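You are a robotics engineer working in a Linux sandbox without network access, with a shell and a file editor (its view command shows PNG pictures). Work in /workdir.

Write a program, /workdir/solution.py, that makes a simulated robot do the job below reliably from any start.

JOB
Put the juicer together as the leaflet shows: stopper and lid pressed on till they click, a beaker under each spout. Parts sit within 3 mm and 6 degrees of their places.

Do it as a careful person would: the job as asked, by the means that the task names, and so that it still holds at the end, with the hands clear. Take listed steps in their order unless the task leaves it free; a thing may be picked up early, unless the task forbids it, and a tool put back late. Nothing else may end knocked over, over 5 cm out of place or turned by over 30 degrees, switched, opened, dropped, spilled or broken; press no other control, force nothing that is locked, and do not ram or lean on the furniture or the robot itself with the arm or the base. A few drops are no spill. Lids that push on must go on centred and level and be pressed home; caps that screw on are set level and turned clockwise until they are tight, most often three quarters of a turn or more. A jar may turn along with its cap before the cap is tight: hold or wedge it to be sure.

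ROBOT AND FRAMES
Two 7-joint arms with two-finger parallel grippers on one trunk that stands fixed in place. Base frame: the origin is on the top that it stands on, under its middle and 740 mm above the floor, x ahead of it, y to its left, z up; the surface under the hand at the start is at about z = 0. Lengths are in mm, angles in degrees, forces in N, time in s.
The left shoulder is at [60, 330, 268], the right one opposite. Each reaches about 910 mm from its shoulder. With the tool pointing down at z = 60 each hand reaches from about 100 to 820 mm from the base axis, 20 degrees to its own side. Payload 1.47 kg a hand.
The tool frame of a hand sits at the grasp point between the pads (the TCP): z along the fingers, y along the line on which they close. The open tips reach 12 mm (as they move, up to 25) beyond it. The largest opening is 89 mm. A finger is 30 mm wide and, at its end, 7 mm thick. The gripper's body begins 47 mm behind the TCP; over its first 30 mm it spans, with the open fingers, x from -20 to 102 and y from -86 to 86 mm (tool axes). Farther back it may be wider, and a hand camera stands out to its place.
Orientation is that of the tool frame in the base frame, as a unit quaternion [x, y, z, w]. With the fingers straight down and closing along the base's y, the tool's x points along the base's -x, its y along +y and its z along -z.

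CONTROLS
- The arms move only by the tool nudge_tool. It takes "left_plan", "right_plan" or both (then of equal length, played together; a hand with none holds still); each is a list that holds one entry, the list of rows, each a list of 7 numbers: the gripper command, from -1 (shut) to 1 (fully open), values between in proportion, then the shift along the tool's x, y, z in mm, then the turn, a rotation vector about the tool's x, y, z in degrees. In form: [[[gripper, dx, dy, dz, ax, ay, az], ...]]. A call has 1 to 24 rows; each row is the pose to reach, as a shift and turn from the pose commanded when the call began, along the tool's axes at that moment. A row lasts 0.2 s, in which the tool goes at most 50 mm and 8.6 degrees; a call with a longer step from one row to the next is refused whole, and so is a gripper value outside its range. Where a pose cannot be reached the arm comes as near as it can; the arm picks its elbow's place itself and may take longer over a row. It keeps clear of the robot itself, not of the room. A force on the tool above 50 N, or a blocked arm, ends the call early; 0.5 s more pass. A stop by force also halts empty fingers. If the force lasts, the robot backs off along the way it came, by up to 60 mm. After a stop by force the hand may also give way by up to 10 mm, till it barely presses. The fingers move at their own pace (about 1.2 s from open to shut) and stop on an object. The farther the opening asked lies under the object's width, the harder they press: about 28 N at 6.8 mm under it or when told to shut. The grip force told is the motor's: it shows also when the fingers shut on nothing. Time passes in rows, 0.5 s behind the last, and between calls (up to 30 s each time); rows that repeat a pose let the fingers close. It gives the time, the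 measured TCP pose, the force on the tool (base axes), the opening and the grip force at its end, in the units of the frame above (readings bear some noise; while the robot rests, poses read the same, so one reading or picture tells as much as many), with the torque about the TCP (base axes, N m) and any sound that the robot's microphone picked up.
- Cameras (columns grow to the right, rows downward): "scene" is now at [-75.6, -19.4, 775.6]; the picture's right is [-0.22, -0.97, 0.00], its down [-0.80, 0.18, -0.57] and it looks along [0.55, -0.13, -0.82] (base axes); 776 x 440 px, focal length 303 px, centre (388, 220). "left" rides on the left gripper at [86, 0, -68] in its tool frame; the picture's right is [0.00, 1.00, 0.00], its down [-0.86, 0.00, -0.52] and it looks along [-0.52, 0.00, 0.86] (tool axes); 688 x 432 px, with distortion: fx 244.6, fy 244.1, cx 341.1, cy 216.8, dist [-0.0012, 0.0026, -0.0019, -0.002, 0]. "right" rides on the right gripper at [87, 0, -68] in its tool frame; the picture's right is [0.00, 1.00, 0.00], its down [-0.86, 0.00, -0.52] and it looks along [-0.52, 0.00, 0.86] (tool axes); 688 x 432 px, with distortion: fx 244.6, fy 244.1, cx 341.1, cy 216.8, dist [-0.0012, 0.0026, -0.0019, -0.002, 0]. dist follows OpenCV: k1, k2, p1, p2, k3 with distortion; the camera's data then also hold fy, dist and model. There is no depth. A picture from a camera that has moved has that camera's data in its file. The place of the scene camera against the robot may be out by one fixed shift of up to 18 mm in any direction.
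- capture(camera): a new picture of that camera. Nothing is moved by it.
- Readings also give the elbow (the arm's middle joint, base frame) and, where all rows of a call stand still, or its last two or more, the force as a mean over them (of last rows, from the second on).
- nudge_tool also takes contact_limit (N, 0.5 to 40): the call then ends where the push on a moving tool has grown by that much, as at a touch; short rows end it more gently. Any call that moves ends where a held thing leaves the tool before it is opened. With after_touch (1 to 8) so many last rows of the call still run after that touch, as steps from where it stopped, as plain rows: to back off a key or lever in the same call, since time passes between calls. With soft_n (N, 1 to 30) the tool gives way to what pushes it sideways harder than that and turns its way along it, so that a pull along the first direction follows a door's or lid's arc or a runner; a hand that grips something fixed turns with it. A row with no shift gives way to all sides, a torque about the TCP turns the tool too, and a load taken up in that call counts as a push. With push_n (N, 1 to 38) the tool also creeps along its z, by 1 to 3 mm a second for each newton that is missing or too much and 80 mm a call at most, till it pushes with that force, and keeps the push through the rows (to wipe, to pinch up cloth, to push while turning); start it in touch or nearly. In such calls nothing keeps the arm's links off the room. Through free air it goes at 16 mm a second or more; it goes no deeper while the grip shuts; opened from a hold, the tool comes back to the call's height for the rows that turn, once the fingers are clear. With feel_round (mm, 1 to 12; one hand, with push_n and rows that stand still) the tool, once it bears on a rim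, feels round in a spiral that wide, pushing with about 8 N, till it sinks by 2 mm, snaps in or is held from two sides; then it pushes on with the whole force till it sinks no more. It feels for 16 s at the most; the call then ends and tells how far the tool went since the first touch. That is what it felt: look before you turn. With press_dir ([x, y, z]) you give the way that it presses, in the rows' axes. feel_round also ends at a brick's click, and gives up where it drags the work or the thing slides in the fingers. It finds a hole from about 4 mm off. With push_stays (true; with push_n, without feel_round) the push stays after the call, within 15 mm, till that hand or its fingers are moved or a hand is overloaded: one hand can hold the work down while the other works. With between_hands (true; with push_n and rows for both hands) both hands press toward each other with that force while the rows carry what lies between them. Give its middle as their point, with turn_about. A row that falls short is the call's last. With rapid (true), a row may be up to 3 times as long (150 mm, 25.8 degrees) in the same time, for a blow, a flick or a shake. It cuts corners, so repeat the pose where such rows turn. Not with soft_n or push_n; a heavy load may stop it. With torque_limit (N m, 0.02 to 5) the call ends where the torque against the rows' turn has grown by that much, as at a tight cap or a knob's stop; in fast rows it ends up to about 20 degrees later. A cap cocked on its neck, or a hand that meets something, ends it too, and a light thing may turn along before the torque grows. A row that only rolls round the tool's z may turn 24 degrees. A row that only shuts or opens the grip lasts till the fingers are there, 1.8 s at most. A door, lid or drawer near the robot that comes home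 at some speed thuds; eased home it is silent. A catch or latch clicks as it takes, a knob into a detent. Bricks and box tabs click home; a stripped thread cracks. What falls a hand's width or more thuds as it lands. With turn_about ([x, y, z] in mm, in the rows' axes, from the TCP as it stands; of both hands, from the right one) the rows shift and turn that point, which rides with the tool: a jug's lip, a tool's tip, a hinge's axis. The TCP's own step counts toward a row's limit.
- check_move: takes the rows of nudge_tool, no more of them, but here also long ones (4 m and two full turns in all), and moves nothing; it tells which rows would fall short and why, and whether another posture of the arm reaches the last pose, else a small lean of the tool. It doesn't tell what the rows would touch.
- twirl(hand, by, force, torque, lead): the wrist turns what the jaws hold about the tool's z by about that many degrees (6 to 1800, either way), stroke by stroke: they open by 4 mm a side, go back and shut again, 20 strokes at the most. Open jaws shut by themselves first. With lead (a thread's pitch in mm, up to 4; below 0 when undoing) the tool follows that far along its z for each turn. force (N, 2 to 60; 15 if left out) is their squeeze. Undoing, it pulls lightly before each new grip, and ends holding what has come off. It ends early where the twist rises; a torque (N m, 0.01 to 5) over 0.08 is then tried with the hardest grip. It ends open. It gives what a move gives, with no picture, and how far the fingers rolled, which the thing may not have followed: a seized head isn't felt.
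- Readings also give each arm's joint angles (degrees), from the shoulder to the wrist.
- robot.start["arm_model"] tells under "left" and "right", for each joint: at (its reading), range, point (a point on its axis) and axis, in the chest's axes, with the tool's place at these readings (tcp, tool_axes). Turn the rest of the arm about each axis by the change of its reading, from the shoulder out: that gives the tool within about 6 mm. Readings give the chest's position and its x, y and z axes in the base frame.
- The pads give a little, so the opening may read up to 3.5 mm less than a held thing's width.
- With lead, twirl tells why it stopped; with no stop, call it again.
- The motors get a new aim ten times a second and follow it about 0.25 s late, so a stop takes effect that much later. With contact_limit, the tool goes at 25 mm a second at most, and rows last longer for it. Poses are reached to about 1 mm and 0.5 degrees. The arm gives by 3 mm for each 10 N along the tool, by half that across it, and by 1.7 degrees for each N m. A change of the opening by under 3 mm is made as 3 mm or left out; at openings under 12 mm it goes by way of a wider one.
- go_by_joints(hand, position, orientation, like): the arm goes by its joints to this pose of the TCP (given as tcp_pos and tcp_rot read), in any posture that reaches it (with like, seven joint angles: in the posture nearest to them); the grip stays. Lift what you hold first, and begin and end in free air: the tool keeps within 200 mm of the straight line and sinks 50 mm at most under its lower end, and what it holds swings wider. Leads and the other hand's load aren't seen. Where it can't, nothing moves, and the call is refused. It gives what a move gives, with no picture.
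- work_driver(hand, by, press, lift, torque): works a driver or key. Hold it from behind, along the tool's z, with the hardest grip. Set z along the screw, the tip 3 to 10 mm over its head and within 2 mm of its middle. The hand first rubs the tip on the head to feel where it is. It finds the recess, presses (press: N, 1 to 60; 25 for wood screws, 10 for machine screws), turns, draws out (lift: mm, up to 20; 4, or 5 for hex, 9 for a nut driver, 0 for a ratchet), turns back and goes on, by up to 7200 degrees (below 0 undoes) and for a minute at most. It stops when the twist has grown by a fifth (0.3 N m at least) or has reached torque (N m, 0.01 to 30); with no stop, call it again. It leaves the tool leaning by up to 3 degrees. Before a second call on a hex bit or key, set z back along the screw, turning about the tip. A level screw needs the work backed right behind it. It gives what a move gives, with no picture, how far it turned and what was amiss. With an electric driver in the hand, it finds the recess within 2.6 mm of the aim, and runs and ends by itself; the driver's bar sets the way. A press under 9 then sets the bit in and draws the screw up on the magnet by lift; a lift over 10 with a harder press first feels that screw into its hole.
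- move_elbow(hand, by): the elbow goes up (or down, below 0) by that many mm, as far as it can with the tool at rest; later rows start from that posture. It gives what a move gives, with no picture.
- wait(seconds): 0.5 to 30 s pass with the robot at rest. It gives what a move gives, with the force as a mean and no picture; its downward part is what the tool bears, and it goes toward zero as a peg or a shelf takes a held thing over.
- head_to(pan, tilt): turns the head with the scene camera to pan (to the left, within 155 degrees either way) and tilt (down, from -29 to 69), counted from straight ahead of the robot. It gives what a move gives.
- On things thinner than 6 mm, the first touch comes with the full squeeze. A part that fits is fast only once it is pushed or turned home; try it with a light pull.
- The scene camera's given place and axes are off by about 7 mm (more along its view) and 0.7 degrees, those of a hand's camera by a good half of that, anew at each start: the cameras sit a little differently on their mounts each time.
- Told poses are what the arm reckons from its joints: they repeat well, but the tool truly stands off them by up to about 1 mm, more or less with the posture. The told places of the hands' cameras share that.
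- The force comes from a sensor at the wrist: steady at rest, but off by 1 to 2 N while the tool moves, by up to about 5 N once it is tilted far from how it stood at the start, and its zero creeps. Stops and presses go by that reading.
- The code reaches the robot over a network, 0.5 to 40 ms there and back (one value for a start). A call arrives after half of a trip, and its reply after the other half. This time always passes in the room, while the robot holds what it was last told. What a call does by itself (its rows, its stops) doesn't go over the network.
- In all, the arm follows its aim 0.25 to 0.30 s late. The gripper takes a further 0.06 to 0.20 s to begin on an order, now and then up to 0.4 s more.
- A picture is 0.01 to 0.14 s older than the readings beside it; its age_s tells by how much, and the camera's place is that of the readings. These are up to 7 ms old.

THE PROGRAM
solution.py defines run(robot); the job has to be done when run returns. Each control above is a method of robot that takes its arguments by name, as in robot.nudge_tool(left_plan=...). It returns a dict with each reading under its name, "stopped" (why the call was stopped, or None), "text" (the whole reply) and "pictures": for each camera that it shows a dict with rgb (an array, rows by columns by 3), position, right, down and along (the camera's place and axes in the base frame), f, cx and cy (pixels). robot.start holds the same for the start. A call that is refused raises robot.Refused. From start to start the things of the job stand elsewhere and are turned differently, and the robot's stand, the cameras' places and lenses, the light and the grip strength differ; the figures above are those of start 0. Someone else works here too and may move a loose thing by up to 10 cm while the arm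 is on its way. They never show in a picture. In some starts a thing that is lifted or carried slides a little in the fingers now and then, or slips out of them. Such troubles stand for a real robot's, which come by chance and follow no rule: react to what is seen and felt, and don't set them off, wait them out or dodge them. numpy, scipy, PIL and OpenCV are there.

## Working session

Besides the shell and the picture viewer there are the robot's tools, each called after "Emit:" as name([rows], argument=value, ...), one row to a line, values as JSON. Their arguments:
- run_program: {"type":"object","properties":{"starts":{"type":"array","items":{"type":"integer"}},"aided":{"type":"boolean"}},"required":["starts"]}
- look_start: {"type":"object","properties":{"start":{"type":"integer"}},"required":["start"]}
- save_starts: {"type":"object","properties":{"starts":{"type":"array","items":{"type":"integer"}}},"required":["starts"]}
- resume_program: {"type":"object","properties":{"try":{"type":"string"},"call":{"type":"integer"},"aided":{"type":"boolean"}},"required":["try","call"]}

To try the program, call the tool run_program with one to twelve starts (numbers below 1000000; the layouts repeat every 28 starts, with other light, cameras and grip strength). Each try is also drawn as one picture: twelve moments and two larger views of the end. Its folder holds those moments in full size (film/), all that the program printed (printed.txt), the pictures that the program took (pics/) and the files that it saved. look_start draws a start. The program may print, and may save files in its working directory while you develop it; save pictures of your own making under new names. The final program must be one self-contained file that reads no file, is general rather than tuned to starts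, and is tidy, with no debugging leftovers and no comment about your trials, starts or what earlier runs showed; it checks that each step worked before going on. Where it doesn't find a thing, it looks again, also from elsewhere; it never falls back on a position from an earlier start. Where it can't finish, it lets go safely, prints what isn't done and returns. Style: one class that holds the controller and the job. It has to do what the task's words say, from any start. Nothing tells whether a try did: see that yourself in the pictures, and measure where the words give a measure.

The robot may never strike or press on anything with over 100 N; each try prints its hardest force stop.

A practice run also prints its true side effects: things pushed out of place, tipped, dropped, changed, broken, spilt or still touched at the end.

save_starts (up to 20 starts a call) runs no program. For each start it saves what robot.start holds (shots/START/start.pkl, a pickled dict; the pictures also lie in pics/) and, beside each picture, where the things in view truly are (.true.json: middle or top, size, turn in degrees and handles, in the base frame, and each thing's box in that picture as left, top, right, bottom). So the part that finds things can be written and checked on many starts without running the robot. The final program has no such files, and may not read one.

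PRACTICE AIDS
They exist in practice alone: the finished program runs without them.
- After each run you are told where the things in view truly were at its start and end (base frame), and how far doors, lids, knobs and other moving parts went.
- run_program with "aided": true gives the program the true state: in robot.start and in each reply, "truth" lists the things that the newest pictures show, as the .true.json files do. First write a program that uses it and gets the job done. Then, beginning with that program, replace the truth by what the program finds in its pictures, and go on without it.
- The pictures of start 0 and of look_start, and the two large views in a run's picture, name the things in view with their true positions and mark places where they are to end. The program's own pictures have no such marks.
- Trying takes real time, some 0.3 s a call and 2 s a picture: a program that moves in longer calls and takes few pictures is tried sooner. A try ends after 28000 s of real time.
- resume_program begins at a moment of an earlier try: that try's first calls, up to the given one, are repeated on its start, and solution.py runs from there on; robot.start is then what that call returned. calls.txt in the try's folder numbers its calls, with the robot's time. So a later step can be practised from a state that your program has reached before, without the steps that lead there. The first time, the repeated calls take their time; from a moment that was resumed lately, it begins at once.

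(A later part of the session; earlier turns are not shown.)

Emit:
run_program(starts=[231,224,226,232,251,225,227,228,230,234,235,236])

```text
start 231: the program ran to its end; ended at 800 s after 511 calls; force stops 0; side effects: none; picture: runs/027_start231/film.png
truly, at the start (base frame, mm): juicer base middle [195.0, -492.0, 99.0], turned 126.0 degrees; juicer bowl middle [209.0, -785.0, 31.0], turned 120.0 degrees; wiper cage middle [252.0, -293.0, 36.0], turned 162.0 degrees; strainer middle [417.0, -345.0, 43.0], turned 143.0 degrees; auger middle [187.0, -104.0, 49.0], turned -75.0 degrees; pusher middle [375.0, -106.0, 39.0], turned -13.0 degrees; beaker middle [477.0, -146.0, 50.0], turned -162.0 degrees; beaker middle [301.0, -1025.0, 50.0], turned 89.0 degrees; spout stopper middle [452.0, -518.0, 13.0], turned -142.0 degrees; juicer lid middle [467.0, -835.0, 58.0], turned -112.0 degrees; empty carrot pouch middle [293.0, -30.0, 60.0], turned 0.0 degrees; empty kale pouch middle [293.0, 55.0, 60.0], turned 0.0 degrees; empty kale pouch middle [428.0, -30.0, 60.0], turned 0.0 degrees; empty carrot pouch middle [428.0, 55.0, 60.0], turned 0.0 degrees
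truly, at the end (base frame, mm): juicer base middle [236.0, -465.0, 99.0], turned 126.0 degrees; juicer bowl middle [233.0, -464.0, 149.0], turned 126.0 degrees; auger middle [241.0, -462.0, 172.0], turned 154.0 degrees; pusher middle [262.0, -446.0, 269.0], turned 37.0 degrees; beaker middle [175.0, -372.0, 50.0], turned 6.0 degrees; beaker middle [307.0, -554.0, 50.0], turned -54.0 degrees; juicer lid middle [236.0, -465.0, 233.0], turned 126.0 degrees
bowl: the bowl did not come away
The juicer is put together.

start 224: the program ran to its end; ended at 948 s after 541 calls; force stops 0; side effects: none; picture: runs/027_start224/film.png
truly, at the start (base frame, mm): juicer base middle [522.0, -141.0, 99.0], turned 73.0 degrees; juicer bowl middle [226.0, -372.0, 31.0], turned 111.0 degrees; wiper cage middle [278.0, 41.0, 36.0], turned 115.0 degrees; strainer middle [456.0, 32.0, 43.0], turned -160.0 degrees; auger middle [265.0, 278.0, 49.0], turned -114.0 degrees; pusher middle [419.0, 175.0, 39.0], turned -171.0 degrees; beaker middle [416.0, 293.0, 50.0], turned -172.0 degrees; beaker middle [246.0, -569.0, 50.0], turned 116.0 degrees; spout stopper middle [370.0, -198.0, 13.0], turned 141.0 degrees; juicer lid middle [487.0, -452.0, 58.0], turned 139.0 degrees; empty carrot pouch middle [293.0, 370.0, 60.0], turned 0.0 degrees; empty kale pouch middle [428.0, 370.0, 60.0], turned 0.0 degrees; leaflet middle [642.0, 200.0, 133.0], turned -90.0 degrees; stopper holder middle [483.0, -290.0, 8.0], turned -90.0 degrees; empty kale pouch middle [293.0, 455.0, 60.0], turned 0.0 degrees; empty carrot pouch middle [428.0, 455.0, 60.0], turned 0.0 degrees
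truly, at the end (base frame, mm): juicer base middle [529.0, -171.0, 99.0], turned 71.0 degrees; juicer bowl middle [528.0, -168.0, 149.0], turned 71.0 degrees; wiper cage middle [535.0, -173.0, 159.0], turned 72.0 degrees; strainer middle [534.0, -174.0, 166.0], turned 52.0 degrees; auger middle [534.0, -173.0, 172.0], turned -43.0 degrees; pusher middle [560.0, -182.0, 268.0], turned 66.0 degrees; beaker middle [571.0, -66.0, 50.0], turned 23.0 degrees; beaker middle [498.0, -279.0, 50.0], turned 27.0 degrees; spout stopper middle [563.0, -91.0, 161.0], turned -104.0 degrees; juicer lid middle [529.0, -171.0, 232.0], turned 71.0 degrees; small croquette middle [222.0, -792.0, 17.0], turned -90.0 degrees; blue bridge middle [240.0, 695.0, 5.0], turned -90.0 degrees; short divider middle [329.0, -860.0, 27.0], turned -90.0 degrees; chicken bite middle [223.0, -861.0, 20.0], turned -90.0 degrees; small croquette middle [142.0, -792.0, 17.0], turned -90.0 degrees; filling stand middle [357.0, 695.0, 71.0], turned -90.0 degrees
The juicer is put together.

start 226: the program ran to its end; ended at 756 s after 461 calls; force stops 0; side effects: none; picture: runs/027_start226/film.png
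truly, at the start (base frame, mm): juicer base middle [189.0, -142.0, 99.0], turned -16.0 degrees; juicer bowl middle [226.0, -458.0, 31.0], turned 174.0 degrees; wiper cage middle [299.0, 34.0, 36.0], turned -85.0 degrees; strainer middle [432.0, 22.0, 43.0], turned 87.0 degrees; auger middle [168.0, 71.0, 49.0], turned 100.0 degrees; pusher middle [379.0, 134.0, 39.0], turned 87.0 degrees; beaker middle [600.0, -219.0, 50.0], turned -103.0 degrees; beaker middle [336.0, -706.0, 50.0], turned 156.0 degrees; spout stopper middle [351.0, -287.0, 13.0], turned -53.0 degrees; juicer lid middle [614.0, -460.0, 58.0], turned 26.0 degrees; leaflet middle [644.0, 125.0, 133.0], turned -90.0 degrees; empty kale pouch middle [428.0, 270.0, 60.0], turned 0.0 degrees; stopper holder middle [483.0, -390.0, 8.0], turned -90.0 degrees; empty carrot pouch middle [293.0, 270.0, 60.0], turned 0.0 degrees; empty carrot pouch middle [428.0, 355.0, 60.0], turned 0.0 degrees
truly, at the end (base frame, mm): juicer base middle [236.0, -152.0, 99.0], turned -14.0 degrees; juicer bowl middle [239.0, -151.0, 149.0], turned -15.0 degrees; wiper cage middle [234.0, -156.0, 159.0], turned 166.0 degrees; strainer middle [234.0, -155.0, 166.0], turned -154.0 degrees; auger middle [235.0, -157.0, 172.0], turned 84.0 degrees; pusher middle [229.0, -183.0, 269.0], turned 76.0 degrees; beaker middle [127.0, -129.0, 50.0], turned -169.0 degrees; juicer lid middle [236.0, -152.0, 233.0], turned -14.0 degrees; small croquette middle [223.0, -892.0, 17.0], turned -90.0 degrees; blue bridge middle [240.0, 595.0, 5.0], turned -90.0 degrees; filling stand middle [357.0, 595.0, 71.0], turned -90.0 degrees; small croquette middle [143.0, -892.0, 17.0], turned -90.0 degrees
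The juicer is put together.

start 232: the program ran to its end; ended at 700 s after 437 calls; force stops 0; side effects: none; picture: runs/027_start232/film.png
truly, at the start (base frame, mm): juicer base middle [245.0, 143.0, 99.0], turned -29.0 degrees; juicer bowl middle [277.0, -91.0, 31.0], turned -10.0 degrees; wiper cage middle [241.0, 324.0, 36.0], turned -95.0 degrees; strainer middle [461.0, 334.0, 43.0], turned 78.0 degrees; auger middle [302.0, 464.0, 49.0], turned -20.0 degrees; beaker middle [437.0, 468.0, 50.0], turned -117.0 degrees; beaker middle [282.0, -283.0, 50.0], turned -67.0 degrees; spout stopper middle [444.0, -393.0, 13.0], turned 59.0 degrees; juicer lid middle [511.0, -230.0, 58.0], turned -42.0 degrees; stopper holder middle [483.0, -90.0, 8.0], turned -90.0 degrees; empty carrot pouch middle [293.0, 570.0, 60.0], turned 0.0 degrees; empty kale pouch middle [428.0, 570.0, 60.0], turned 0.0 degrees; empty kale pouch middle [293.0, 655.0, 60.0], turned 0.0 degrees; empty carrot pouch middle [428.0, 655.0, 60.0], turned 0.0 degrees; leaflet middle [639.0, 427.0, 133.0], turned -91.0 degrees
truly, at the end (base frame, mm): juicer base middle [283.0, 159.0, 99.0], turned -27.0 degrees; juicer bowl middle [287.0, 161.0, 149.0], turned -27.0 degrees; pusher middle [269.0, 132.0, 268.0], turned 42.0 degrees; beaker middle [381.0, 104.0, 50.0], turned -3.0 degrees; beaker middle [180.0, 207.0, 50.0], turned -57.0 degrees; spout stopper middle [359.0, 116.0, 161.0], turned -164.0 degrees; juicer lid middle [283.0, 160.0, 232.0], turned -27.0 degrees; empty kale pouch middle [293.0, 655.0, 60.0], turned 0.0 degrees; rice roll slice middle [223.0, -728.0, 16.0], turned -90.0 degrees; short divider middle [329.0, -660.0, 27.0], turned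 -90.0 degrees; chicken bite middle [223.0, -661.0, 20.0], turned -90.0 degrees; empty carrot pouch middle [293.0, 570.0, 60.0], turned 0.0 degrees; rice roll slice middle [143.0, -728.0, 16.0], turned -90.0 degrees; long divider middle [377.0, -660.0, 27.0], turned -90.0 degrees; chicken bite middle [143.0, -661.0, 20.0], turned -90.0 degrees; empty carrot pouch middle [428.0, 655.0, 60.0], turned 0.0 degrees
The juicer is put together.

start 251: the program ran to its end; ended at 787 s after 472 calls; force stops 0; side effects: none; picture: runs/027_start251/film.png
truly, at the start (base frame, mm): juicer base middle [562.0, -255.0, 99.0], turned -179.0 degrees; juicer bowl middle [259.0, -455.0, 31.0], turned 93.0 degrees; wiper cage middle [211.0, -80.0, 36.0], turned -98.0 degrees; strainer middle [413.0, -63.0, 43.0], turned -12.0 degrees; auger middle [299.0, 163.0, 49.0], turned -56.0 degrees; pusher middle [402.0, 143.0, 39.0], turned -133.0 degrees; beaker middle [492.0, 166.0, 50.0], turned -161.0 degrees; beaker middle [285.0, -636.0, 50.0], turned 155.0 degrees; spout stopper middle [240.0, -244.0, 13.0], turned -11.0 degrees; juicer lid middle [470.0, -534.0, 58.0], turned -16.0 degrees; empty kale pouch middle [428.0, 270.0, 60.0], turned 0.0 degrees; leaflet middle [642.0, 100.0, 133.0], turned -90.0 degrees; empty carrot pouch middle [293.0, 270.0, 60.0], turned 0.0 degrees; empty carrot pouch middle [428.0, 355.0, 60.0], turned 0.0 degrees; empty kale pouch middle [293.0, 355.0, 60.0], turned 0.0 degrees; stopper holder middle [483.0, -390.0, 8.0], turned -90.0 degrees
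truly, at the end (base frame, mm): juicer base middle [535.0, -225.0, 99.0], turned 179.0 degrees; juicer bowl middle [533.0, -227.0, 149.0], turned 178.0 degrees; wiper cage middle [535.0, -219.0, 159.0], turned -2.0 degrees; strainer middle [533.0, -219.0, 166.0], turned -163.0 degrees; auger middle [535.0, -219.0, 172.0], turned 122.0 degrees; pusher middle [536.0, -193.0, 268.0], turned 67.0 degrees; beaker middle [424.0, -217.0, 50.0], turned 113.0 degrees; spout stopper middle [449.0, -217.0, 161.0], turned -58.0 degrees; juicer lid middle [536.0, -225.0, 232.0], turned 178.0 degrees; small croquette middle [223.0, -892.0, 17.0], turned -90.0 degrees; blue bridge middle [240.0, 595.0, 5.0], turned -90.0 degrees; filling stand middle [357.0, 595.0, 71.0], turned -90.0 degrees; small croquette middle [143.0, -892.0, 17.0], turned -90.0 degrees
The juicer is put together.

start 225: the program ran to its end; ended at 635 s after 412 calls; force stops 0; side effects: none; picture: runs/027_start225/film.png
truly, at the start (base frame, mm): juicer base middle [411.0, -253.0, 99.0], turned 72.0 degrees; juicer bowl middle [129.0, -498.0, 31.0], turned 7.0 degrees; wiper cage middle [79.0, -151.0, 36.0], turned 29.0 degrees; strainer middle [381.0, -42.0, 43.0], turned 43.0 degrees; auger middle [222.0, 180.0, 49.0], turned 85.0 degrees; pusher middle [356.0, 88.0, 39.0], turned 131.0 degrees; beaker middle [484.0, 140.0, 50.0], turned 101.0 degrees; beaker middle [392.0, -611.0, 50.0], turned -90.0 degrees; spout stopper middle [299.0, -428.0, 13.0], turned -120.0 degrees; juicer lid middle [510.0, -518.0, 58.0], turned -6.0 degrees; leaflet middle [649.0, 89.0, 133.0], turned -91.0 degrees; stopper holder middle [483.0, -390.0, 8.0], turned -90.0 degrees; empty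 kale pouch middle [428.0, 270.0, 60.0], turned 0.0 degrees
truly, at the end (base frame, mm): juicer base middle [411.0, -253.0, 99.0], turned 71.0 degrees; juicer bowl middle [409.0, -250.0, 149.0], turned 71.0 degrees; wiper cage middle [417.0, -254.0, 159.0], turned 73.0 degrees; strainer middle [417.0, -255.0, 166.0], turned 109.0 degrees; auger middle [416.0, -254.0, 172.0], turned 156.0 degrees; pusher middle [440.0, -263.0, 269.0], turned -125.0 degrees; beaker middle [451.0, -149.0, 50.0], turned -24.0 degrees; beaker middle [379.0, -360.0, 50.0], turned -20.0 degrees; spout stopper middle [444.0, -173.0, 161.0], turned -169.0 degrees; juicer lid middle [411.0, -253.0, 233.0], turned 72.0 degrees; small croquette middle [223.0, -892.0, 17.0], turned -90.0 degrees; filling stand middle [357.0, 595.0, 71.0], turned -90.0 degrees; small croquette middle [143.0, -892.0, 17.0], turned -90.0 degrees
The juicer is put together.

start 227: the program ran to its end; ended at 626 s after 407 calls; force stops 0; side effects: none; picture: runs/027_start227/film.png
truly, at the start (base frame, mm): juicer base middle [261.0, -169.0, 99.0], turned 34.0 degrees; juicer bowl middle [130.0, -503.0, 31.0], turned 5.0 degrees; wiper cage middle [305.0, 77.0, 36.0], turned 9.0 degrees; strainer middle [460.0, -171.0, 43.0], turned 91.0 degrees; auger middle [8.0, 132.0, 49.0], turned -118.0 degrees; pusher middle [128.0, -4.0, 39.0], turned 6.0 degrees; beaker middle [364.0, 191.0, 50.0], turned -5.0 degrees; beaker middle [411.0, -638.0, 50.0], turned 39.0 degrees; spout stopper middle [369.0, -330.0, 13.0], turned -60.0 degrees; juicer lid middle [568.0, -419.0, 58.0], turned -136.0 degrees; leaflet middle [602.0, 120.0, 133.0], turned -90.0 degrees; stopper holder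 middle [433.0, -340.0, 8.0], turned -90.0 degrees; empty kale pouch middle [378.0, 320.0, 60.0], turned 0.0 degrees; empty carrot pouch middle [243.0, 320.0, 60.0], turned 0.0 degrees; empty carrot pouch middle [378.0, 405.0, 60.0], turned 0.0 degrees
truly, at the end (base frame, mm): juicer base middle [261.0, -169.0, 99.0], turned 34.0 degrees; juicer bowl middle [262.0, -166.0, 149.0], turned 34.0 degrees; wiper cage middle [265.0, -174.0, 159.0], turned 35.0 degrees; strainer middle [266.0, -175.0, 166.0], turned -98.0 degrees; auger middle [264.0, -174.0, 172.0], turned -68.0 degrees; pusher middle [279.0, -195.0, 269.0], turned 54.0 degrees; beaker middle [357.0, -111.0, 50.0], turned -167.0 degrees; beaker middle [172.0, -237.0, 50.0], turned 3.0 degrees; spout stopper middle [337.0, -125.0, 161.0], turned -26.0 degrees; juicer lid middle [262.0, -169.0, 233.0], turned 35.0 degrees; filling stand middle [307.0, 645.0, 71.0], turned -90.0 degrees; small croquette middle [173.0, -842.0, 17.0], turned -90.0 degrees; short divider middle [279.0, -910.0, 27.0], turned -90.0 degrees; long divider middle [327.0, -910.0, 27.0], turned -90.0 degrees; chicken bite middle [173.0, -911.0, 20.0], turned -90.0 degrees; small croquette middle [93.0, -842.0, 17.0], turned -90.0 degrees
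The juicer is put together.

start 228: the program ran to its end; ended at 566 s after 379 calls; force stops 0; side effects: none; picture: runs/027_start228/film.png
truly, at the start (base frame, mm): juicer base middle [337.0, -330.0, 99.0], turned -178.0 degrees; juicer bowl middle [216.0, -561.0, 31.0], turned 89.0 degrees; wiper cage middle [145.0, 2.0, 36.0], turned -45.0 degrees; strainer middle [442.0, -28.0, 43.0], turned -149.0 degrees; auger middle [210.0, 184.0, 49.0], turned -141.0 degrees; pusher middle [359.0, 181.0, 39.0], turned 62.0 degrees; beaker middle [475.0, 103.0, 50.0], turned -74.0 degrees; beaker middle [408.0, -688.0, 50.0], turned 131.0 degrees; spout stopper middle [486.0, -281.0, 13.0], turned 110.0 degrees; juicer lid middle [452.0, -529.0, 58.0], turned -89.0 degrees; empty carrot pouch middle [293.0, 270.0, 60.0], turned 0.0 degrees; small croquette middle [222.0, -892.0, 17.0], turned -90.0 degrees; empty kale pouch middle [428.0, 270.0, 60.0], turned 0.0 degrees; small croquette middle [142.0, -892.0, 17.0], turned -90.0 degrees; leaflet middle [638.0, 116.0, 133.0], turned -88.0 degrees; short divider middle [329.0, -960.0, 27.0], turned -90.0 degrees
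truly, at the end (base frame, mm): juicer base middle [337.0, -330.0, 99.0], turned -178.0 degrees; juicer bowl middle [334.0, -332.0, 149.0], turned -179.0 degrees; wiper cage middle [335.0, -324.0, 159.0], turned -178.0 degrees; strainer middle [334.0, -324.0, 166.0], turned 29.0 degrees; auger middle [336.0, -324.0, 172.0], turned 40.0 degrees; pusher middle [335.0, -299.0, 268.0], turned -178.0 degrees; beaker middle [450.0, -322.0, 50.0], turned 107.0 degrees; beaker middle [224.0, -328.0, 50.0], turned 13.0 degrees; spout stopper middle [250.0, -326.0, 161.0], turned 99.0 degrees; juicer lid middle [337.0, -330.0, 232.0], turned -178.0 degrees; small croquette middle [222.0, -892.0, 17.0], turned -90.0 degrees; blue bridge middle [240.0, 595.0, 5.0], turned -90.0 degrees; filling stand middle [357.0, 595.0, 71.0], turned -90.0 degrees; small croquette middle [142.0, -892.0, 17.0], turned -90.0 degrees
The juicer is put together.

start 230: the program ran to its end; ended at 699 s after 440 calls; force stops 0; side effects: none; picture: runs/027_start230/film.png
truly, at the start (base frame, mm): juicer base middle [220.0, 137.0, 99.0], turned 42.0 degrees; juicer bowl middle [208.0, -94.0, 31.0], turned -2.0 degrees; wiper cage middle [272.0, 320.0, 36.0], turned -90.0 degrees; strainer middle [460.0, 154.0, 43.0], turned -78.0 degrees; auger middle [233.0, 435.0, 49.0], turned 89.0 degrees; pusher middle [406.0, 336.0, 39.0], turned 51.0 degrees; beaker middle [478.0, 456.0, 50.0], turned -77.0 degrees; beaker middle [172.0, -245.0, 50.0], turned 129.0 degrees; spout stopper middle [411.0, -108.0, 13.0], turned -168.0 degrees; juicer lid middle [455.0, -219.0, 58.0], turned 88.0 degrees; stopper holder middle [483.0, -90.0, 8.0], turned -90.0 degrees;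 empty carrot pouch middle [293.0, 570.0, 60.0], turned 0.0 degrees; empty kale pouch middle [428.0, 570.0, 60.0], turned 0.0 degrees; leaflet middle [638.0, 411.0, 133.0], turned -89.0 degrees; empty kale pouch middle [293.0, 655.0, 60.0], turned 0.0 degrees
truly, at the end (base frame, mm): juicer base middle [220.0, 137.0, 99.0], turned 42.0 degrees; juicer bowl middle [221.0, 140.0, 149.0], turned 41.0 degrees; pusher middle [241.0, 113.0, 269.0], turned 123.0 degrees; beaker middle [307.0, 208.0, 50.0], turned 99.0 degrees; beaker middle [140.0, 59.0, 50.0], turned 42.0 degrees; spout stopper middle [289.0, 190.0, 161.0], turned 21.0 degrees; juicer lid middle [220.0, 137.0, 233.0], turned 42.0 degrees; empty kale pouch middle [293.0, 655.0, 60.0], turned 0.0 degrees; rice roll slice middle [223.0, -728.0, 16.0], turned -90.0 degrees; short divider middle [329.0, -660.0, 27.0], turned -90.0 degrees; chicken bite middle [223.0, -661.0, 20.0], turned -90.0 degrees; rice roll slice middle [143.0, -728.0, 16.0], turned -90.0 degrees; long divider middle [377.0, -660.0, 27.0], turned -90.0 degrees; chicken bite middle [143.0, -661.0, 20.0], turned -90.0 degrees; empty carrot pouch middle [428.0, 655.0, 60.0], turned 0.0 degrees; steel food tray middle [183.0, -660.0, 6.0], turned -90.0 degrees
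auger: the left arm did not get there: stopped (left hand): the held thing left the tool; the commanded pose is now the measured one
The juicer is put together.

start 234: the program ran to its end; ended at 762 s after 478 calls; force stops 0; side effects: none; picture: runs/027_start234/film.png
truly, at the start (base frame, mm): juicer base middle [233.0, 81.0, 99.0], turned -152.0 degrees; juicer bowl middle [185.0, -159.0, 31.0], turned -178.0 degrees; wiper cage middle [245.0, 291.0, 36.0], turned -46.0 degrees; strainer middle [505.0, 103.0, 43.0], turned -44.0 degrees; auger middle [403.0, 311.0, 49.0], turned 150.0 degrees; pusher middle [282.0, 487.0, 39.0], turned 169.0 degrees; beaker middle [482.0, 437.0, 50.0], turned 25.0 degrees; beaker middle [271.0, -342.0, 50.0], turned 137.0 degrees; spout stopper middle [357.0, -92.0, 13.0], turned -1.0 degrees; juicer lid middle [420.0, -272.0, 58.0], turned -93.0 degrees; empty carrot pouch middle [293.0, 570.0, 60.0], turned 0.0 degrees; empty kale pouch middle [428.0, 570.0, 60.0], turned 0.0 degrees; empty kale pouch middle [293.0, 655.0, 60.0], turned 0.0 degrees; empty carrot pouch middle [428.0, 655.0, 60.0], turned 0.0 degrees; leaflet middle [642.0, 400.0, 133.0], turned -90.0 degrees; stopper holder middle [483.0, -90.0, 8.0], turned -90.0 degrees
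truly, at the end (base frame, mm): juicer base middle [233.0, 81.0, 99.0], turned -152.0 degrees; juicer bowl middle [231.0, 77.0, 149.0], turned -152.0 degrees; pusher middle [217.0, 109.0, 268.0], turned 76.0 degrees; beaker middle [131.0, 32.0, 50.0], turned 1.0 degrees; spout stopper middle [153.0, 44.0, 161.0], turned -139.0 degrees; juicer lid middle [232.0, 80.0, 232.0], turned -152.0 degrees; empty kale pouch middle [293.0, 655.0, 60.0], turned 0.0 degrees; rice roll slice middle [223.0, -728.0, 16.0], turned -90.0 degrees; short divider middle [329.0, -660.0, 27.0], turned -90.0 degrees; chicken bite middle [223.0, -661.0, 20.0], turned -90.0 degrees; rice roll slice middle [143.0, -728.0, 16.0], turned -90.0 degrees; long divider middle [377.0, -660.0, 27.0], turned -90.0 degrees; chicken bite middle [143.0, -661.0, 20.0], turned -90.0 degrees; empty carrot pouch middle [428.0, 655.0, 60.0], turned 0.0 degrees; steel food tray middle [183.0, -660.0, 6.0], turned -90.0 degrees; small croquette middle [223.0, -592.0, 17.0], turned -90.0 degrees
The juicer is put together.

start 235: the program ran to its end; ended at 650 s after 402 calls; force stops 0; side effects: none; picture: runs/027_start235/film.png
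truly, at the start (base frame, mm): juicer base middle [261.0, 49.0, 99.0], turned 102.0 degrees; juicer bowl middle [337.0, -257.0, 31.0], turned -89.0 degrees; wiper cage middle [296.0, 298.0, 36.0], turned -7.0 degrees; strainer middle [444.0, 300.0, 43.0], turned 114.0 degrees; auger middle [272.0, 416.0, 49.0], turned -12.0 degrees; pusher middle [369.0, 442.0, 39.0], turned 72.0 degrees; beaker middle [413.0, 139.0, 50.0], turned -85.0 degrees; beaker middle [499.0, -466.0, 50.0], turned -76.0 degrees; spout stopper middle [530.0, -1.0, 13.0], turned 170.0 degrees; juicer lid middle [613.0, -198.0, 58.0], turned -96.0 degrees; empty kale pouch middle [428.0, 520.0, 60.0], turned 0.0 degrees; empty carrot pouch middle [293.0, 520.0, 60.0], turned 0.0 degrees; empty carrot pouch middle [428.0, 605.0, 60.0], turned 0.0 degrees; empty kale pouch middle [293.0, 605.0, 60.0], turned 0.0 degrees; leaflet middle [643.0, 390.0, 133.0], turned -91.0 degrees; stopper holder middle [483.0, -140.0, 8.0], turned -90.0 degrees
truly, at the end (base frame, mm): juicer base middle [261.0, 49.0, 99.0], turned 102.0 degrees; juicer bowl middle [259.0, 51.0, 149.0], turned 103.0 degrees; pusher middle [292.0, 57.0, 268.0], turned -129.0 degrees; beaker middle [241.0, 161.0, 50.0], turned 65.0 degrees; beaker middle [290.0, -59.0, 50.0], turned 26.0 degrees; spout stopper middle [247.0, 136.0, 161.0], turned -72.0 degrees; juicer lid middle [261.0, 49.0, 232.0], turned 103.0 degrees; short divider middle [329.0, -710.0, 27.0], turned -90.0 degrees; empty kale pouch middle [293.0, 605.0, 60.0], turned 0.0 degrees; chicken bite middle [223.0, -711.0, 20.0], turned -90.0 degrees; rice roll slice middle [223.0, -778.0, 16.0], turned -90.0 degrees; long divider middle [377.0, -710.0, 27.0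], turned -90.0 degrees; chicken bite middle [143.0, -711.0, 20.0], turned -90.0 degrees; small croquette middle [222.0, -642.0, 17.0], turned -90.0 degrees; rice roll slice middle [143.0, -778.0, 16.0], turned -90.0 degrees; steel food tray middle [183.0, -710.0, 6.0], turned -90.0 degrees
The juicer is put together.

start 236: the program ran to its end; ended at 660 s after 425 calls; force stops 0; side effects: none; picture: runs/027_start236/film.png
truly, at the start (base frame, mm): juicer base middle [363.0, 0.0, 99.0], turned -90.0 degrees; juicer bowl middle [291.0, -189.0, 31.0], turned -175.0 degrees; wiper cage middle [302.0, 151.0, 36.0], turned 175.0 degrees; strainer middle [458.0, 183.0, 43.0], turned -50.0 degrees; auger middle [100.0, 169.0, 49.0], turned -5.0 degrees; pusher middle [206.0, 384.0, 39.0], turned 145.0 degrees; beaker middle [303.0, 308.0, 50.0], turned 87.0 degrees; beaker middle [366.0, -384.0, 50.0], turned -47.0 degrees; spout stopper middle [329.0, -459.0, 13.0], turned 114.0 degrees; juicer lid middle [544.0, -333.0, 58.0], turned -73.0 degrees; stopper holder middle [483.0, -190.0, 8.0], turned -90.0 degrees; leaflet middle [642.0, 336.0, 133.0], turned -88.0 degrees
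truly, at the end (base frame, mm): juicer base middle [363.0, 0.0, 99.0], turned -90.0 degrees; juicer bowl middle [365.0, -2.0, 149.0], turned -91.0 degrees; wiper cage middle [357.0, 0.0, 159.0], turned -90.0 degrees; strainer middle [355.0, 0.0, 166.0], turned 128.0 degrees; auger middle [358.0, 0.0, 172.0], turned -95.0 degrees; pusher middle [331.0, 0.0, 268.0], turned 55.0 degrees; beaker middle [359.0, 113.0, 50.0], turned -93.0 degrees; beaker middle [358.0, -113.0, 50.0], turned -19.0 degrees; spout stopper middle [356.0, -87.0, 161.0], turned 99.0 degrees; juicer lid middle [363.0, 0.0, 232.0], turned -90.0 degrees; short divider middle [329.0, -760.0, 27.0], turned -90.0 degrees; chicken bite middle [223.0, -761.0, 20.0], turned -90.0 degrees; small croquette middle [223.0, -692.0, 17.0], turned -90.0 degrees; long divider middle [377.0, -760.0, 27.0], turned -90.0 degrees; rice roll slice middle [223.0, -828.0, 16.0], turned -90.0 degrees; chicken bite middle [143.0, -761.0, 20.0], turned -90.0 degrees
The juicer is put together.
```

```bash
cd /workdir; ls runs/027_start236; for d in runs/025_* runs/027_*; do echo "$d: $(grep -E 'sits (bowl|cage|strainer|auger|pusher)' $d/dbg.txt | sed -E 's/\[[0-9]+\] sits //; s/ turn.*//' | tr '\n' '|')"; done; grep -H LANDED runs/02[57]_*/dbg.txt | cut -c1-130
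```

```text
calls.txt
dbg.txt
film
film.png
log.pkl
map1.pkl
pics
printed.txt
solution.py
runs/025_start196: bowl 1 [-0.   0.3 -0. ] tilt 0.5|cage 1 [-0.5 -0.6 -0.7] tilt 0.2|strainer 1 [-1.9  0.  -0.5] tilt 0.4|auger 1 [0.2 0.4 0.7] tilt 0.4|pusher 1 [ 0.1  0.1 -1. ] tilt 1.9|
runs/025_start198: bowl 1 [ 0.1 -1.  -0.2] tilt 0.6|cage 1 [ 0.6 -0.1  0.4] tilt 0.3|strainer 1 [ 1.8  0.1 -0.2] tilt 0.3|auger 1 [ 1.  -0.4  0.4] tilt 0.7|pusher 1 [ 0.4  1.8 -0.9] tilt 1.1|
runs/025_start201: bowl 1 [0.2 0.3 0.2] tilt 0.9|cage 1 [-1.   0.4  0.1] tilt 0.1|strainer 1 [0.7 0.7 0.1] tilt 0.3|auger 1 [-1.  -0.4  0.7] tilt 0.2|pusher 1 [-0.8  1.6 -0.2] tilt 0.3|
runs/025_start203: bowl 1 [ 0.4 -0.5 -0.1] tilt 0.8|cage 1 [-0.1 -0.4  0.3] tilt 0.1|strainer 1 [-0.7  0.   0.5] tilt 0.2|auger 1 [-0.6 -0.   0.5] tilt 0.4|pusher 1 [ 0.   1.9 -0.8] tilt 0.3|
runs/025_start205: bowl 1 [ 0.1 -0.2 -0.1] tilt 0.8|cage 1 [-0.4  0.4  0.5] tilt 0.1|strainer 1 [ 1.1  0.6 -0.3] tilt 0.3|auger 1 [-0.4  0.9  0.9] tilt 0.3|pusher 1 [-0.5  0.9 -0.6] tilt 0.5|
runs/025_start209: bowl 1 [0.2 0.4 0. ] tilt 0.9|cage 1 [-0.6 -0.8  0.5] tilt 0.1|strainer 1 [0.2 0.7 0.1] tilt 0.2|auger 1 [-0.5  0.2  1.8] tilt 0.3|pusher 1 [-0.4  0.9  0.1] tilt 0.4|
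runs/025_start212: bowl 1 [ 0.3 -0.2 -0.6] tilt 0.7|cage 1 [-0.3 -0.4  0. ] tilt 0.2|strainer 1 [ 0.8  0.6 -0.4] tilt 0.1|auger 1 [ 0.4 -0.7  0.8] tilt 0.4|pusher 1 [-1.   1.6 -0.7] tilt 0.5|
runs/025_start215: bowl 1 [ 0.6  0.8 -0.3] tilt 0.4|cage 1 [0.  0.3 0.7] tilt 0.2|strainer 1 [-0.4  0.6  0.3] tilt 0.2|auger 1 [-0.5 -0.7  0.2] tilt 0.3|pusher 1 [-0.3  1.  -1.1] tilt 0.2|
runs/025_start219: bowl 1 [ 0.2 -0.1  0.5] tilt 0.8|cage 1 [-0.4  0.2  0.1] tilt 0.3|strainer 1 [ 1.   0.8 -0.4] tilt 0.4|auger 1 [-0.3  0.5  1.3] tilt 0.2|pusher 1 [-0.4  0.6 -1.4] tilt 0.5|
runs/025_start222: bowl 1 [ 0.1  0.4 -0. ] tilt 0.8|cage 1 [ 0.8 -0.  -0. ] tilt 0.1|strainer 1 [ 0.8 -1.  -0.1] tilt 0.1|auger 1 [-0.4  0.3  1.6] tilt 0.1|pusher 1 [1.8 0.7 0.5] tilt 0.8|
runs/027_start224: bowl 1 [-0.1  0.   0.3] tilt 0.2|cage 1 [ 0.3 -0.7  0.5] tilt 0.1|strainer 1 [-1.5 -0.3 -0. ] tilt 0.1|auger 1 [ 0.  -0.3  0.3] tilt 0.2|pusher 1 [-1.1  0.9 -1.2] tilt 0.6|
runs/027_start225: bowl 1 [ 0.1  0.2 -0.1] tilt 0.2|cage 1 [0.7 0.6 0. ] tilt 0.1|strainer 1 [ 0.2 -0.9  0.5] tilt 0.1|auger 1 [-0.6 -0.6  1.5] tilt 0.6|pusher 1 [0.8 2.5 0.6] tilt 1.1|
runs/027_start226: bowl 1 [ 0.3 -0.3 -0.6] tilt 0.4|cage 1 [0.3 0.8 0.2] tilt 0.0|strainer 1 [-1.3  1.1 -0.1] tilt 0.3|auger 1 [ 0.2 -0.5  1.6] tilt 0.3|pusher 1 [ 1.3  1.  -0.3] tilt 0.8|
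runs/027_start227: bowl 1 [-0.1 -0.4  0.2] tilt 0.6|cage 1 [ 1.  -0.   0.8] tilt 0.0|strainer 1 [ 0.2 -1.3  0.6] tilt 0.2|auger 1 [-1.  -0.1  0.1] tilt 0.2|pusher 1 [-1.3  2.2  1. ] tilt 1.1|
runs/027_start228: bowl 1 [-0.  -0.  -0.3] tilt 0.8|cage 1 [-0.4  0.5  0.4] tilt 0.1|strainer 1 [ 2.1  0.4 -0. ] tilt 0.2|auger 1 [-0.2  0.1  0.5] tilt 0.3|pusher 1 [ 0.9  2.8 -0.4] tilt 0.7|
runs/027_start230: bowl 1 [ 0.3 -0.5  0.8] tilt 0.6|cage 1 [-0.3 -0.3  0.4] tilt 0.1|strainer 1 [ 0.1  0.5 -0. ] tilt 0.5|auger 1 [-0.7 -0.5  1.8] tilt 0.1|pusher 1 [-0.4  0.9  0.5] tilt 1.0|
runs/027_start231: bowl 1 [-0.3 -0.6 -0.1] tilt 0.4|cage 1 [-0.3 -0.2  0.4] tilt 0.1|strainer 1 [-1.2  0.8 -0.1] tilt 0.3|auger 1 [-0.6 -0.9  0.6] tilt 0.6|pusher 1 [1.2 1.7 0.3] tilt 1.0|
runs/027_start232: bowl 1 [ 0.5  0.3 -0. ] tilt 0.7|cage 1 [-0.1 -0.3 -0.1] tilt 0.0|strainer 1 [ 1.3 -0.9  0.2] tilt 0.4|auger 1 [ 0.7 -0.5  2. ] tilt 0.0|pusher 1 [-0.2  0.9 -1. ] tilt 0.8|
runs/027_start234: bowl 1 [-0.1  0.2  0.5] tilt 1.1|cage 1 [-0.7 -0.1  0.3] tilt 0.1|strainer 1 [ 0.7 -0.7 -0.1] tilt 0.2|auger 1 [-0.8 -0.1  1.2] tilt 0.5|pusher 1 [-0.4  0.8 -1.2] tilt 0.2|
runs/027_start235: bowl 1 [ 0.1  0.  -0.2] tilt 0.9|cage 1 [-0.6  0.1 -0.1] tilt 0.4|strainer 1 [ 0.7  1.4 -0.9] tilt 0.4|auger 1 [-0.7 -0.8  1.3] tilt 0.2|pusher 1 [-0.   1.6 -1.4] tilt 0.3|
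runs/027_start236: bowl 1 [-0.2 -0.8 -0.9] tilt 0.6|cage 1 [ 0.1 -0.2  0.5] tilt 0.1|strainer 1 [ 1.  -1.6  0.4] tilt 0.3|auger 1 [0.9 0.  0.8] tilt 0.3|pusher 1 [ 0.9  0.8 -0.6] tilt 1.1|
runs/027_start251: bowl 1 [ 0.4 -0.1 -1.1] tilt 0.3|cage 1 [ 0.5 -0.5  0.1] tilt 0.0|strainer 1 [ 2.   0.4 -0.7] tilt 0.2|auger 1 [ 0.5 -0.1  0.2] tilt 0.5|pusher 1 [ 0.3  0.9 -1.2] tilt 1.3|
runs/025_start196/dbg.txt:[17] LANDED left [-0.2  1.   0.3  0.2 -0.  -0.3] [-33.5  -2.3  15.8  89.3   0.4  93.   11.2] [-13.5  -2.
runs/025_start196/dbg.txt:[64] LANDED right [-5.2 10.8  1.7  0.5  0.3  0.7] [ 32.8  17.8  -1.7 121.8 -16.7  41.1 100.3] None
runs/025_start198/dbg.txt:[78] LANDED right [-4.5  5.1  3.4  0.6  0.5  0.5] [ 63.6 -37.3  31.5 177.1  -7.9  41.9 110.2] None
runs/025_start203/dbg.txt:[42] LANDED right [ -2.4 -10.3   4.4  -1.1  -0.1  -0.3] [-81.3   0.3   1.6 149.2  23.5  65.9  17.9] None
runs/025_start215/dbg.txt:[17] LANDED left [-0.3  0.8  0.1  0.2  0.1 -0.3] [-34.2  -2.3  17.   89.3   0.4  92.9  12.5] [-13.5  -2.
runs/025_start219/dbg.txt:[17] LANDED left [ 0.2 -0.5  0.5  0.1 -0.2  0.2] [-34.9  -2.6  17.   89.7   0.7  92.6  11.6] [-14.2  -2.
runs/025_start219/dbg.txt:[42] LANDED left [-9.3 -6.   3.1 -0.9  0.2 -0.9] [ 74.3  11.    4.4 130.7 -18.   42.2 119.4] None
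runs/027_start224/dbg.txt:[17] LANDED left [-0.2 -0.3  0.1  0.1  0.2 -0.3] [-33.3  -2.3  16.1  89.4   0.4  93.1  12.4] [-13.   -2.
runs/027_start224/dbg.txt:[51] LANDED left [-2.9  0.4  0.1 -0.7 -0.5 -0. ] [ 37.2  15.    3.  114.3   7.5  39.4 -32.1] None
runs/027_start224/dbg.txt:[52] LANDED left [-2.7  0.3  0.1 -0.6 -0.6 -0.1] [ 37.2  15.    3.  114.3   7.5  39.3 -32.2] None
runs/027_start224/dbg.txt:[54] LANDED left [ 1.  -1.2 -0.3  0.2 -0.1 -0.1] [  1.9   2.1 -20.5  94.9   5.2  78.  -69.1] [-18.3   2.
runs/027_start224/dbg.txt:[92] LANDED left [ 4.7 12.6 -1.1  1.1  0.   0.3] [ 39.   36.    0.2  94.6   9.3  43.8 126.2] None
runs/027_start225/dbg.txt:[17] LANDED left [-0.3  0.1 -0.  -0.1  0.2  0.2] [-35.9  -2.3  18.   89.4   0.6  93.   11.7] [-14.8  -2.
runs/027_start225/dbg.txt:[102] LANDED left [-0.3  1.  -0.1 -0.   0.   0.1] [-29.7  -2.2  13.1 101.4   0.5  80.7 -46.8] [ -9.4  -2
runs/027_start225/dbg.txt:[133] LANDED left [ 0.9 -0.6  0.2 -0.1 -0.1  0.1] [-45.1  -2.4 -19.3  87.8  -0.7  94.6 -94.3] [-65.1  -2
runs/027_start225/dbg.txt:[135] LANDED right [ 0.2  0.4 -0.3 -0.2  0.1 -0.2] [-33.   -1.1  19.6 101.7   0.2  79.4   8.6] [-10.8  -
runs/027_start225/dbg.txt:[136] LANDED right [-0.6  0.5  0.  -0.3  0.  -0. ] [ -3.9   0.5  43.6 115.5  -0.6  64.3 115. ] [ 39.5   
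runs/027_start226/dbg.txt:[17] LANDED left [ 1.3 -0.2 -0.6  0.3 -0.  -0.1] [-35.8  -2.3  18.8  89.6   0.4  92.6  12.9] [-14.4  -2.
runs/027_start226/dbg.txt:[42] LANDED right [-4.6  2.9  2.6  0.5  0.3  0.5] [ 90.  -32.4  -3.5 175.3 -35.7  48.3 129.4] None
runs/027_start227/dbg.txt:[92] LANDED right [ 1.5  2.2  9.3  0.2 -0.4 -0. ] [ 36.2 -21.5   0.4 146.    0.2  55.    3.1] None
runs/027_start227/dbg.txt:[194] LANDED right [ 0.4 -0.4  0.  -0.1  0.  -0.1] [-35.    0.5  20.5 116.4  -0.2  63.1  29.7] [-14.6   
runs/027_start228/dbg.txt:[18] LANDED left [-0.3 -0.2  0.2  0.   0.2  0.1] [-35.1  -2.4  17.3  89.5   0.4  92.9  11.6] [-14.2  -2.
runs/027_start230/dbg.txt:[170] LANDED left [-12.5  60.5 -30.4   0.4   1.6  -7.9] [ -9.9 -40.1   0.5 137.8   4.4  91.1  34.4] [  2
runs/027_start231/dbg.txt:[42] LANDED right [-4.4 -6.7  3.3 -0.8  0.6 -0.4] [-86.7 -20.   -0.4 166.8  30.5  53.8  34.5] None
runs/027_start231/dbg.txt:[96] LANDED right [ 0.2  0.2 -0.1 -0.1 -0.1 -0. ] [-56.7  -1.7 -19.9 115.2  -0.6  66.3 103.6] [-76.8  -1
runs/027_start232/dbg.txt:[16] LANDED left [ 0.6 -0.3 -0.4 -0.1  0.3 -0.2] [-33.3  -2.1  15.6  89.2   0.7  93.1  11.5] [-13.3  -2.
runs/027_start232/dbg.txt:[17] LANDED left [-0.5 -0.6  0.5  0.2  0.  -0. ] [ 11.4  -2.3  19.7  91.    0.7  91.2 121.1] [ 31.6  -2.
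runs/027_start232/dbg.txt:[170] LANDED right [-0.1 -0.7  0.4 -0.1 -0.1 -0.3] [ 16.4  -1.5 -36.4  93.9  -1.   87.2 -25.3] [-21.1  -
runs/027_start234/dbg.txt:[16] LANDED left [ 0.4 -0.2 -0.  -0.2  0.1 -0.1] [-33.5  -2.1  16.1  89.2   0.8  93.   12.4] [-13.   -2.
runs/027_start236/dbg.txt:[17] LANDED left [-0.2 -0.2 -0.1  0.2  0.2 -0.3] [-33.3  -2.4  15.6  89.4   0.5  92.9  11.4] [-13.3  -2.
runs/027_start251/dbg.txt:[38] LANDED right [  6.3 -11.3   3.9  -0.6  -0.5  -0.4] [  -0.9   28.     2.3  104.     9.3   55.5 -134.
runs/027_start251/dbg.txt:[230] LANDED right [-0.2 -0.1  0.3  0.  -0.3 -0.1] [  -8.8    0.8  -21.8  121.2    0.5   57.8 -104.1] [ 
```

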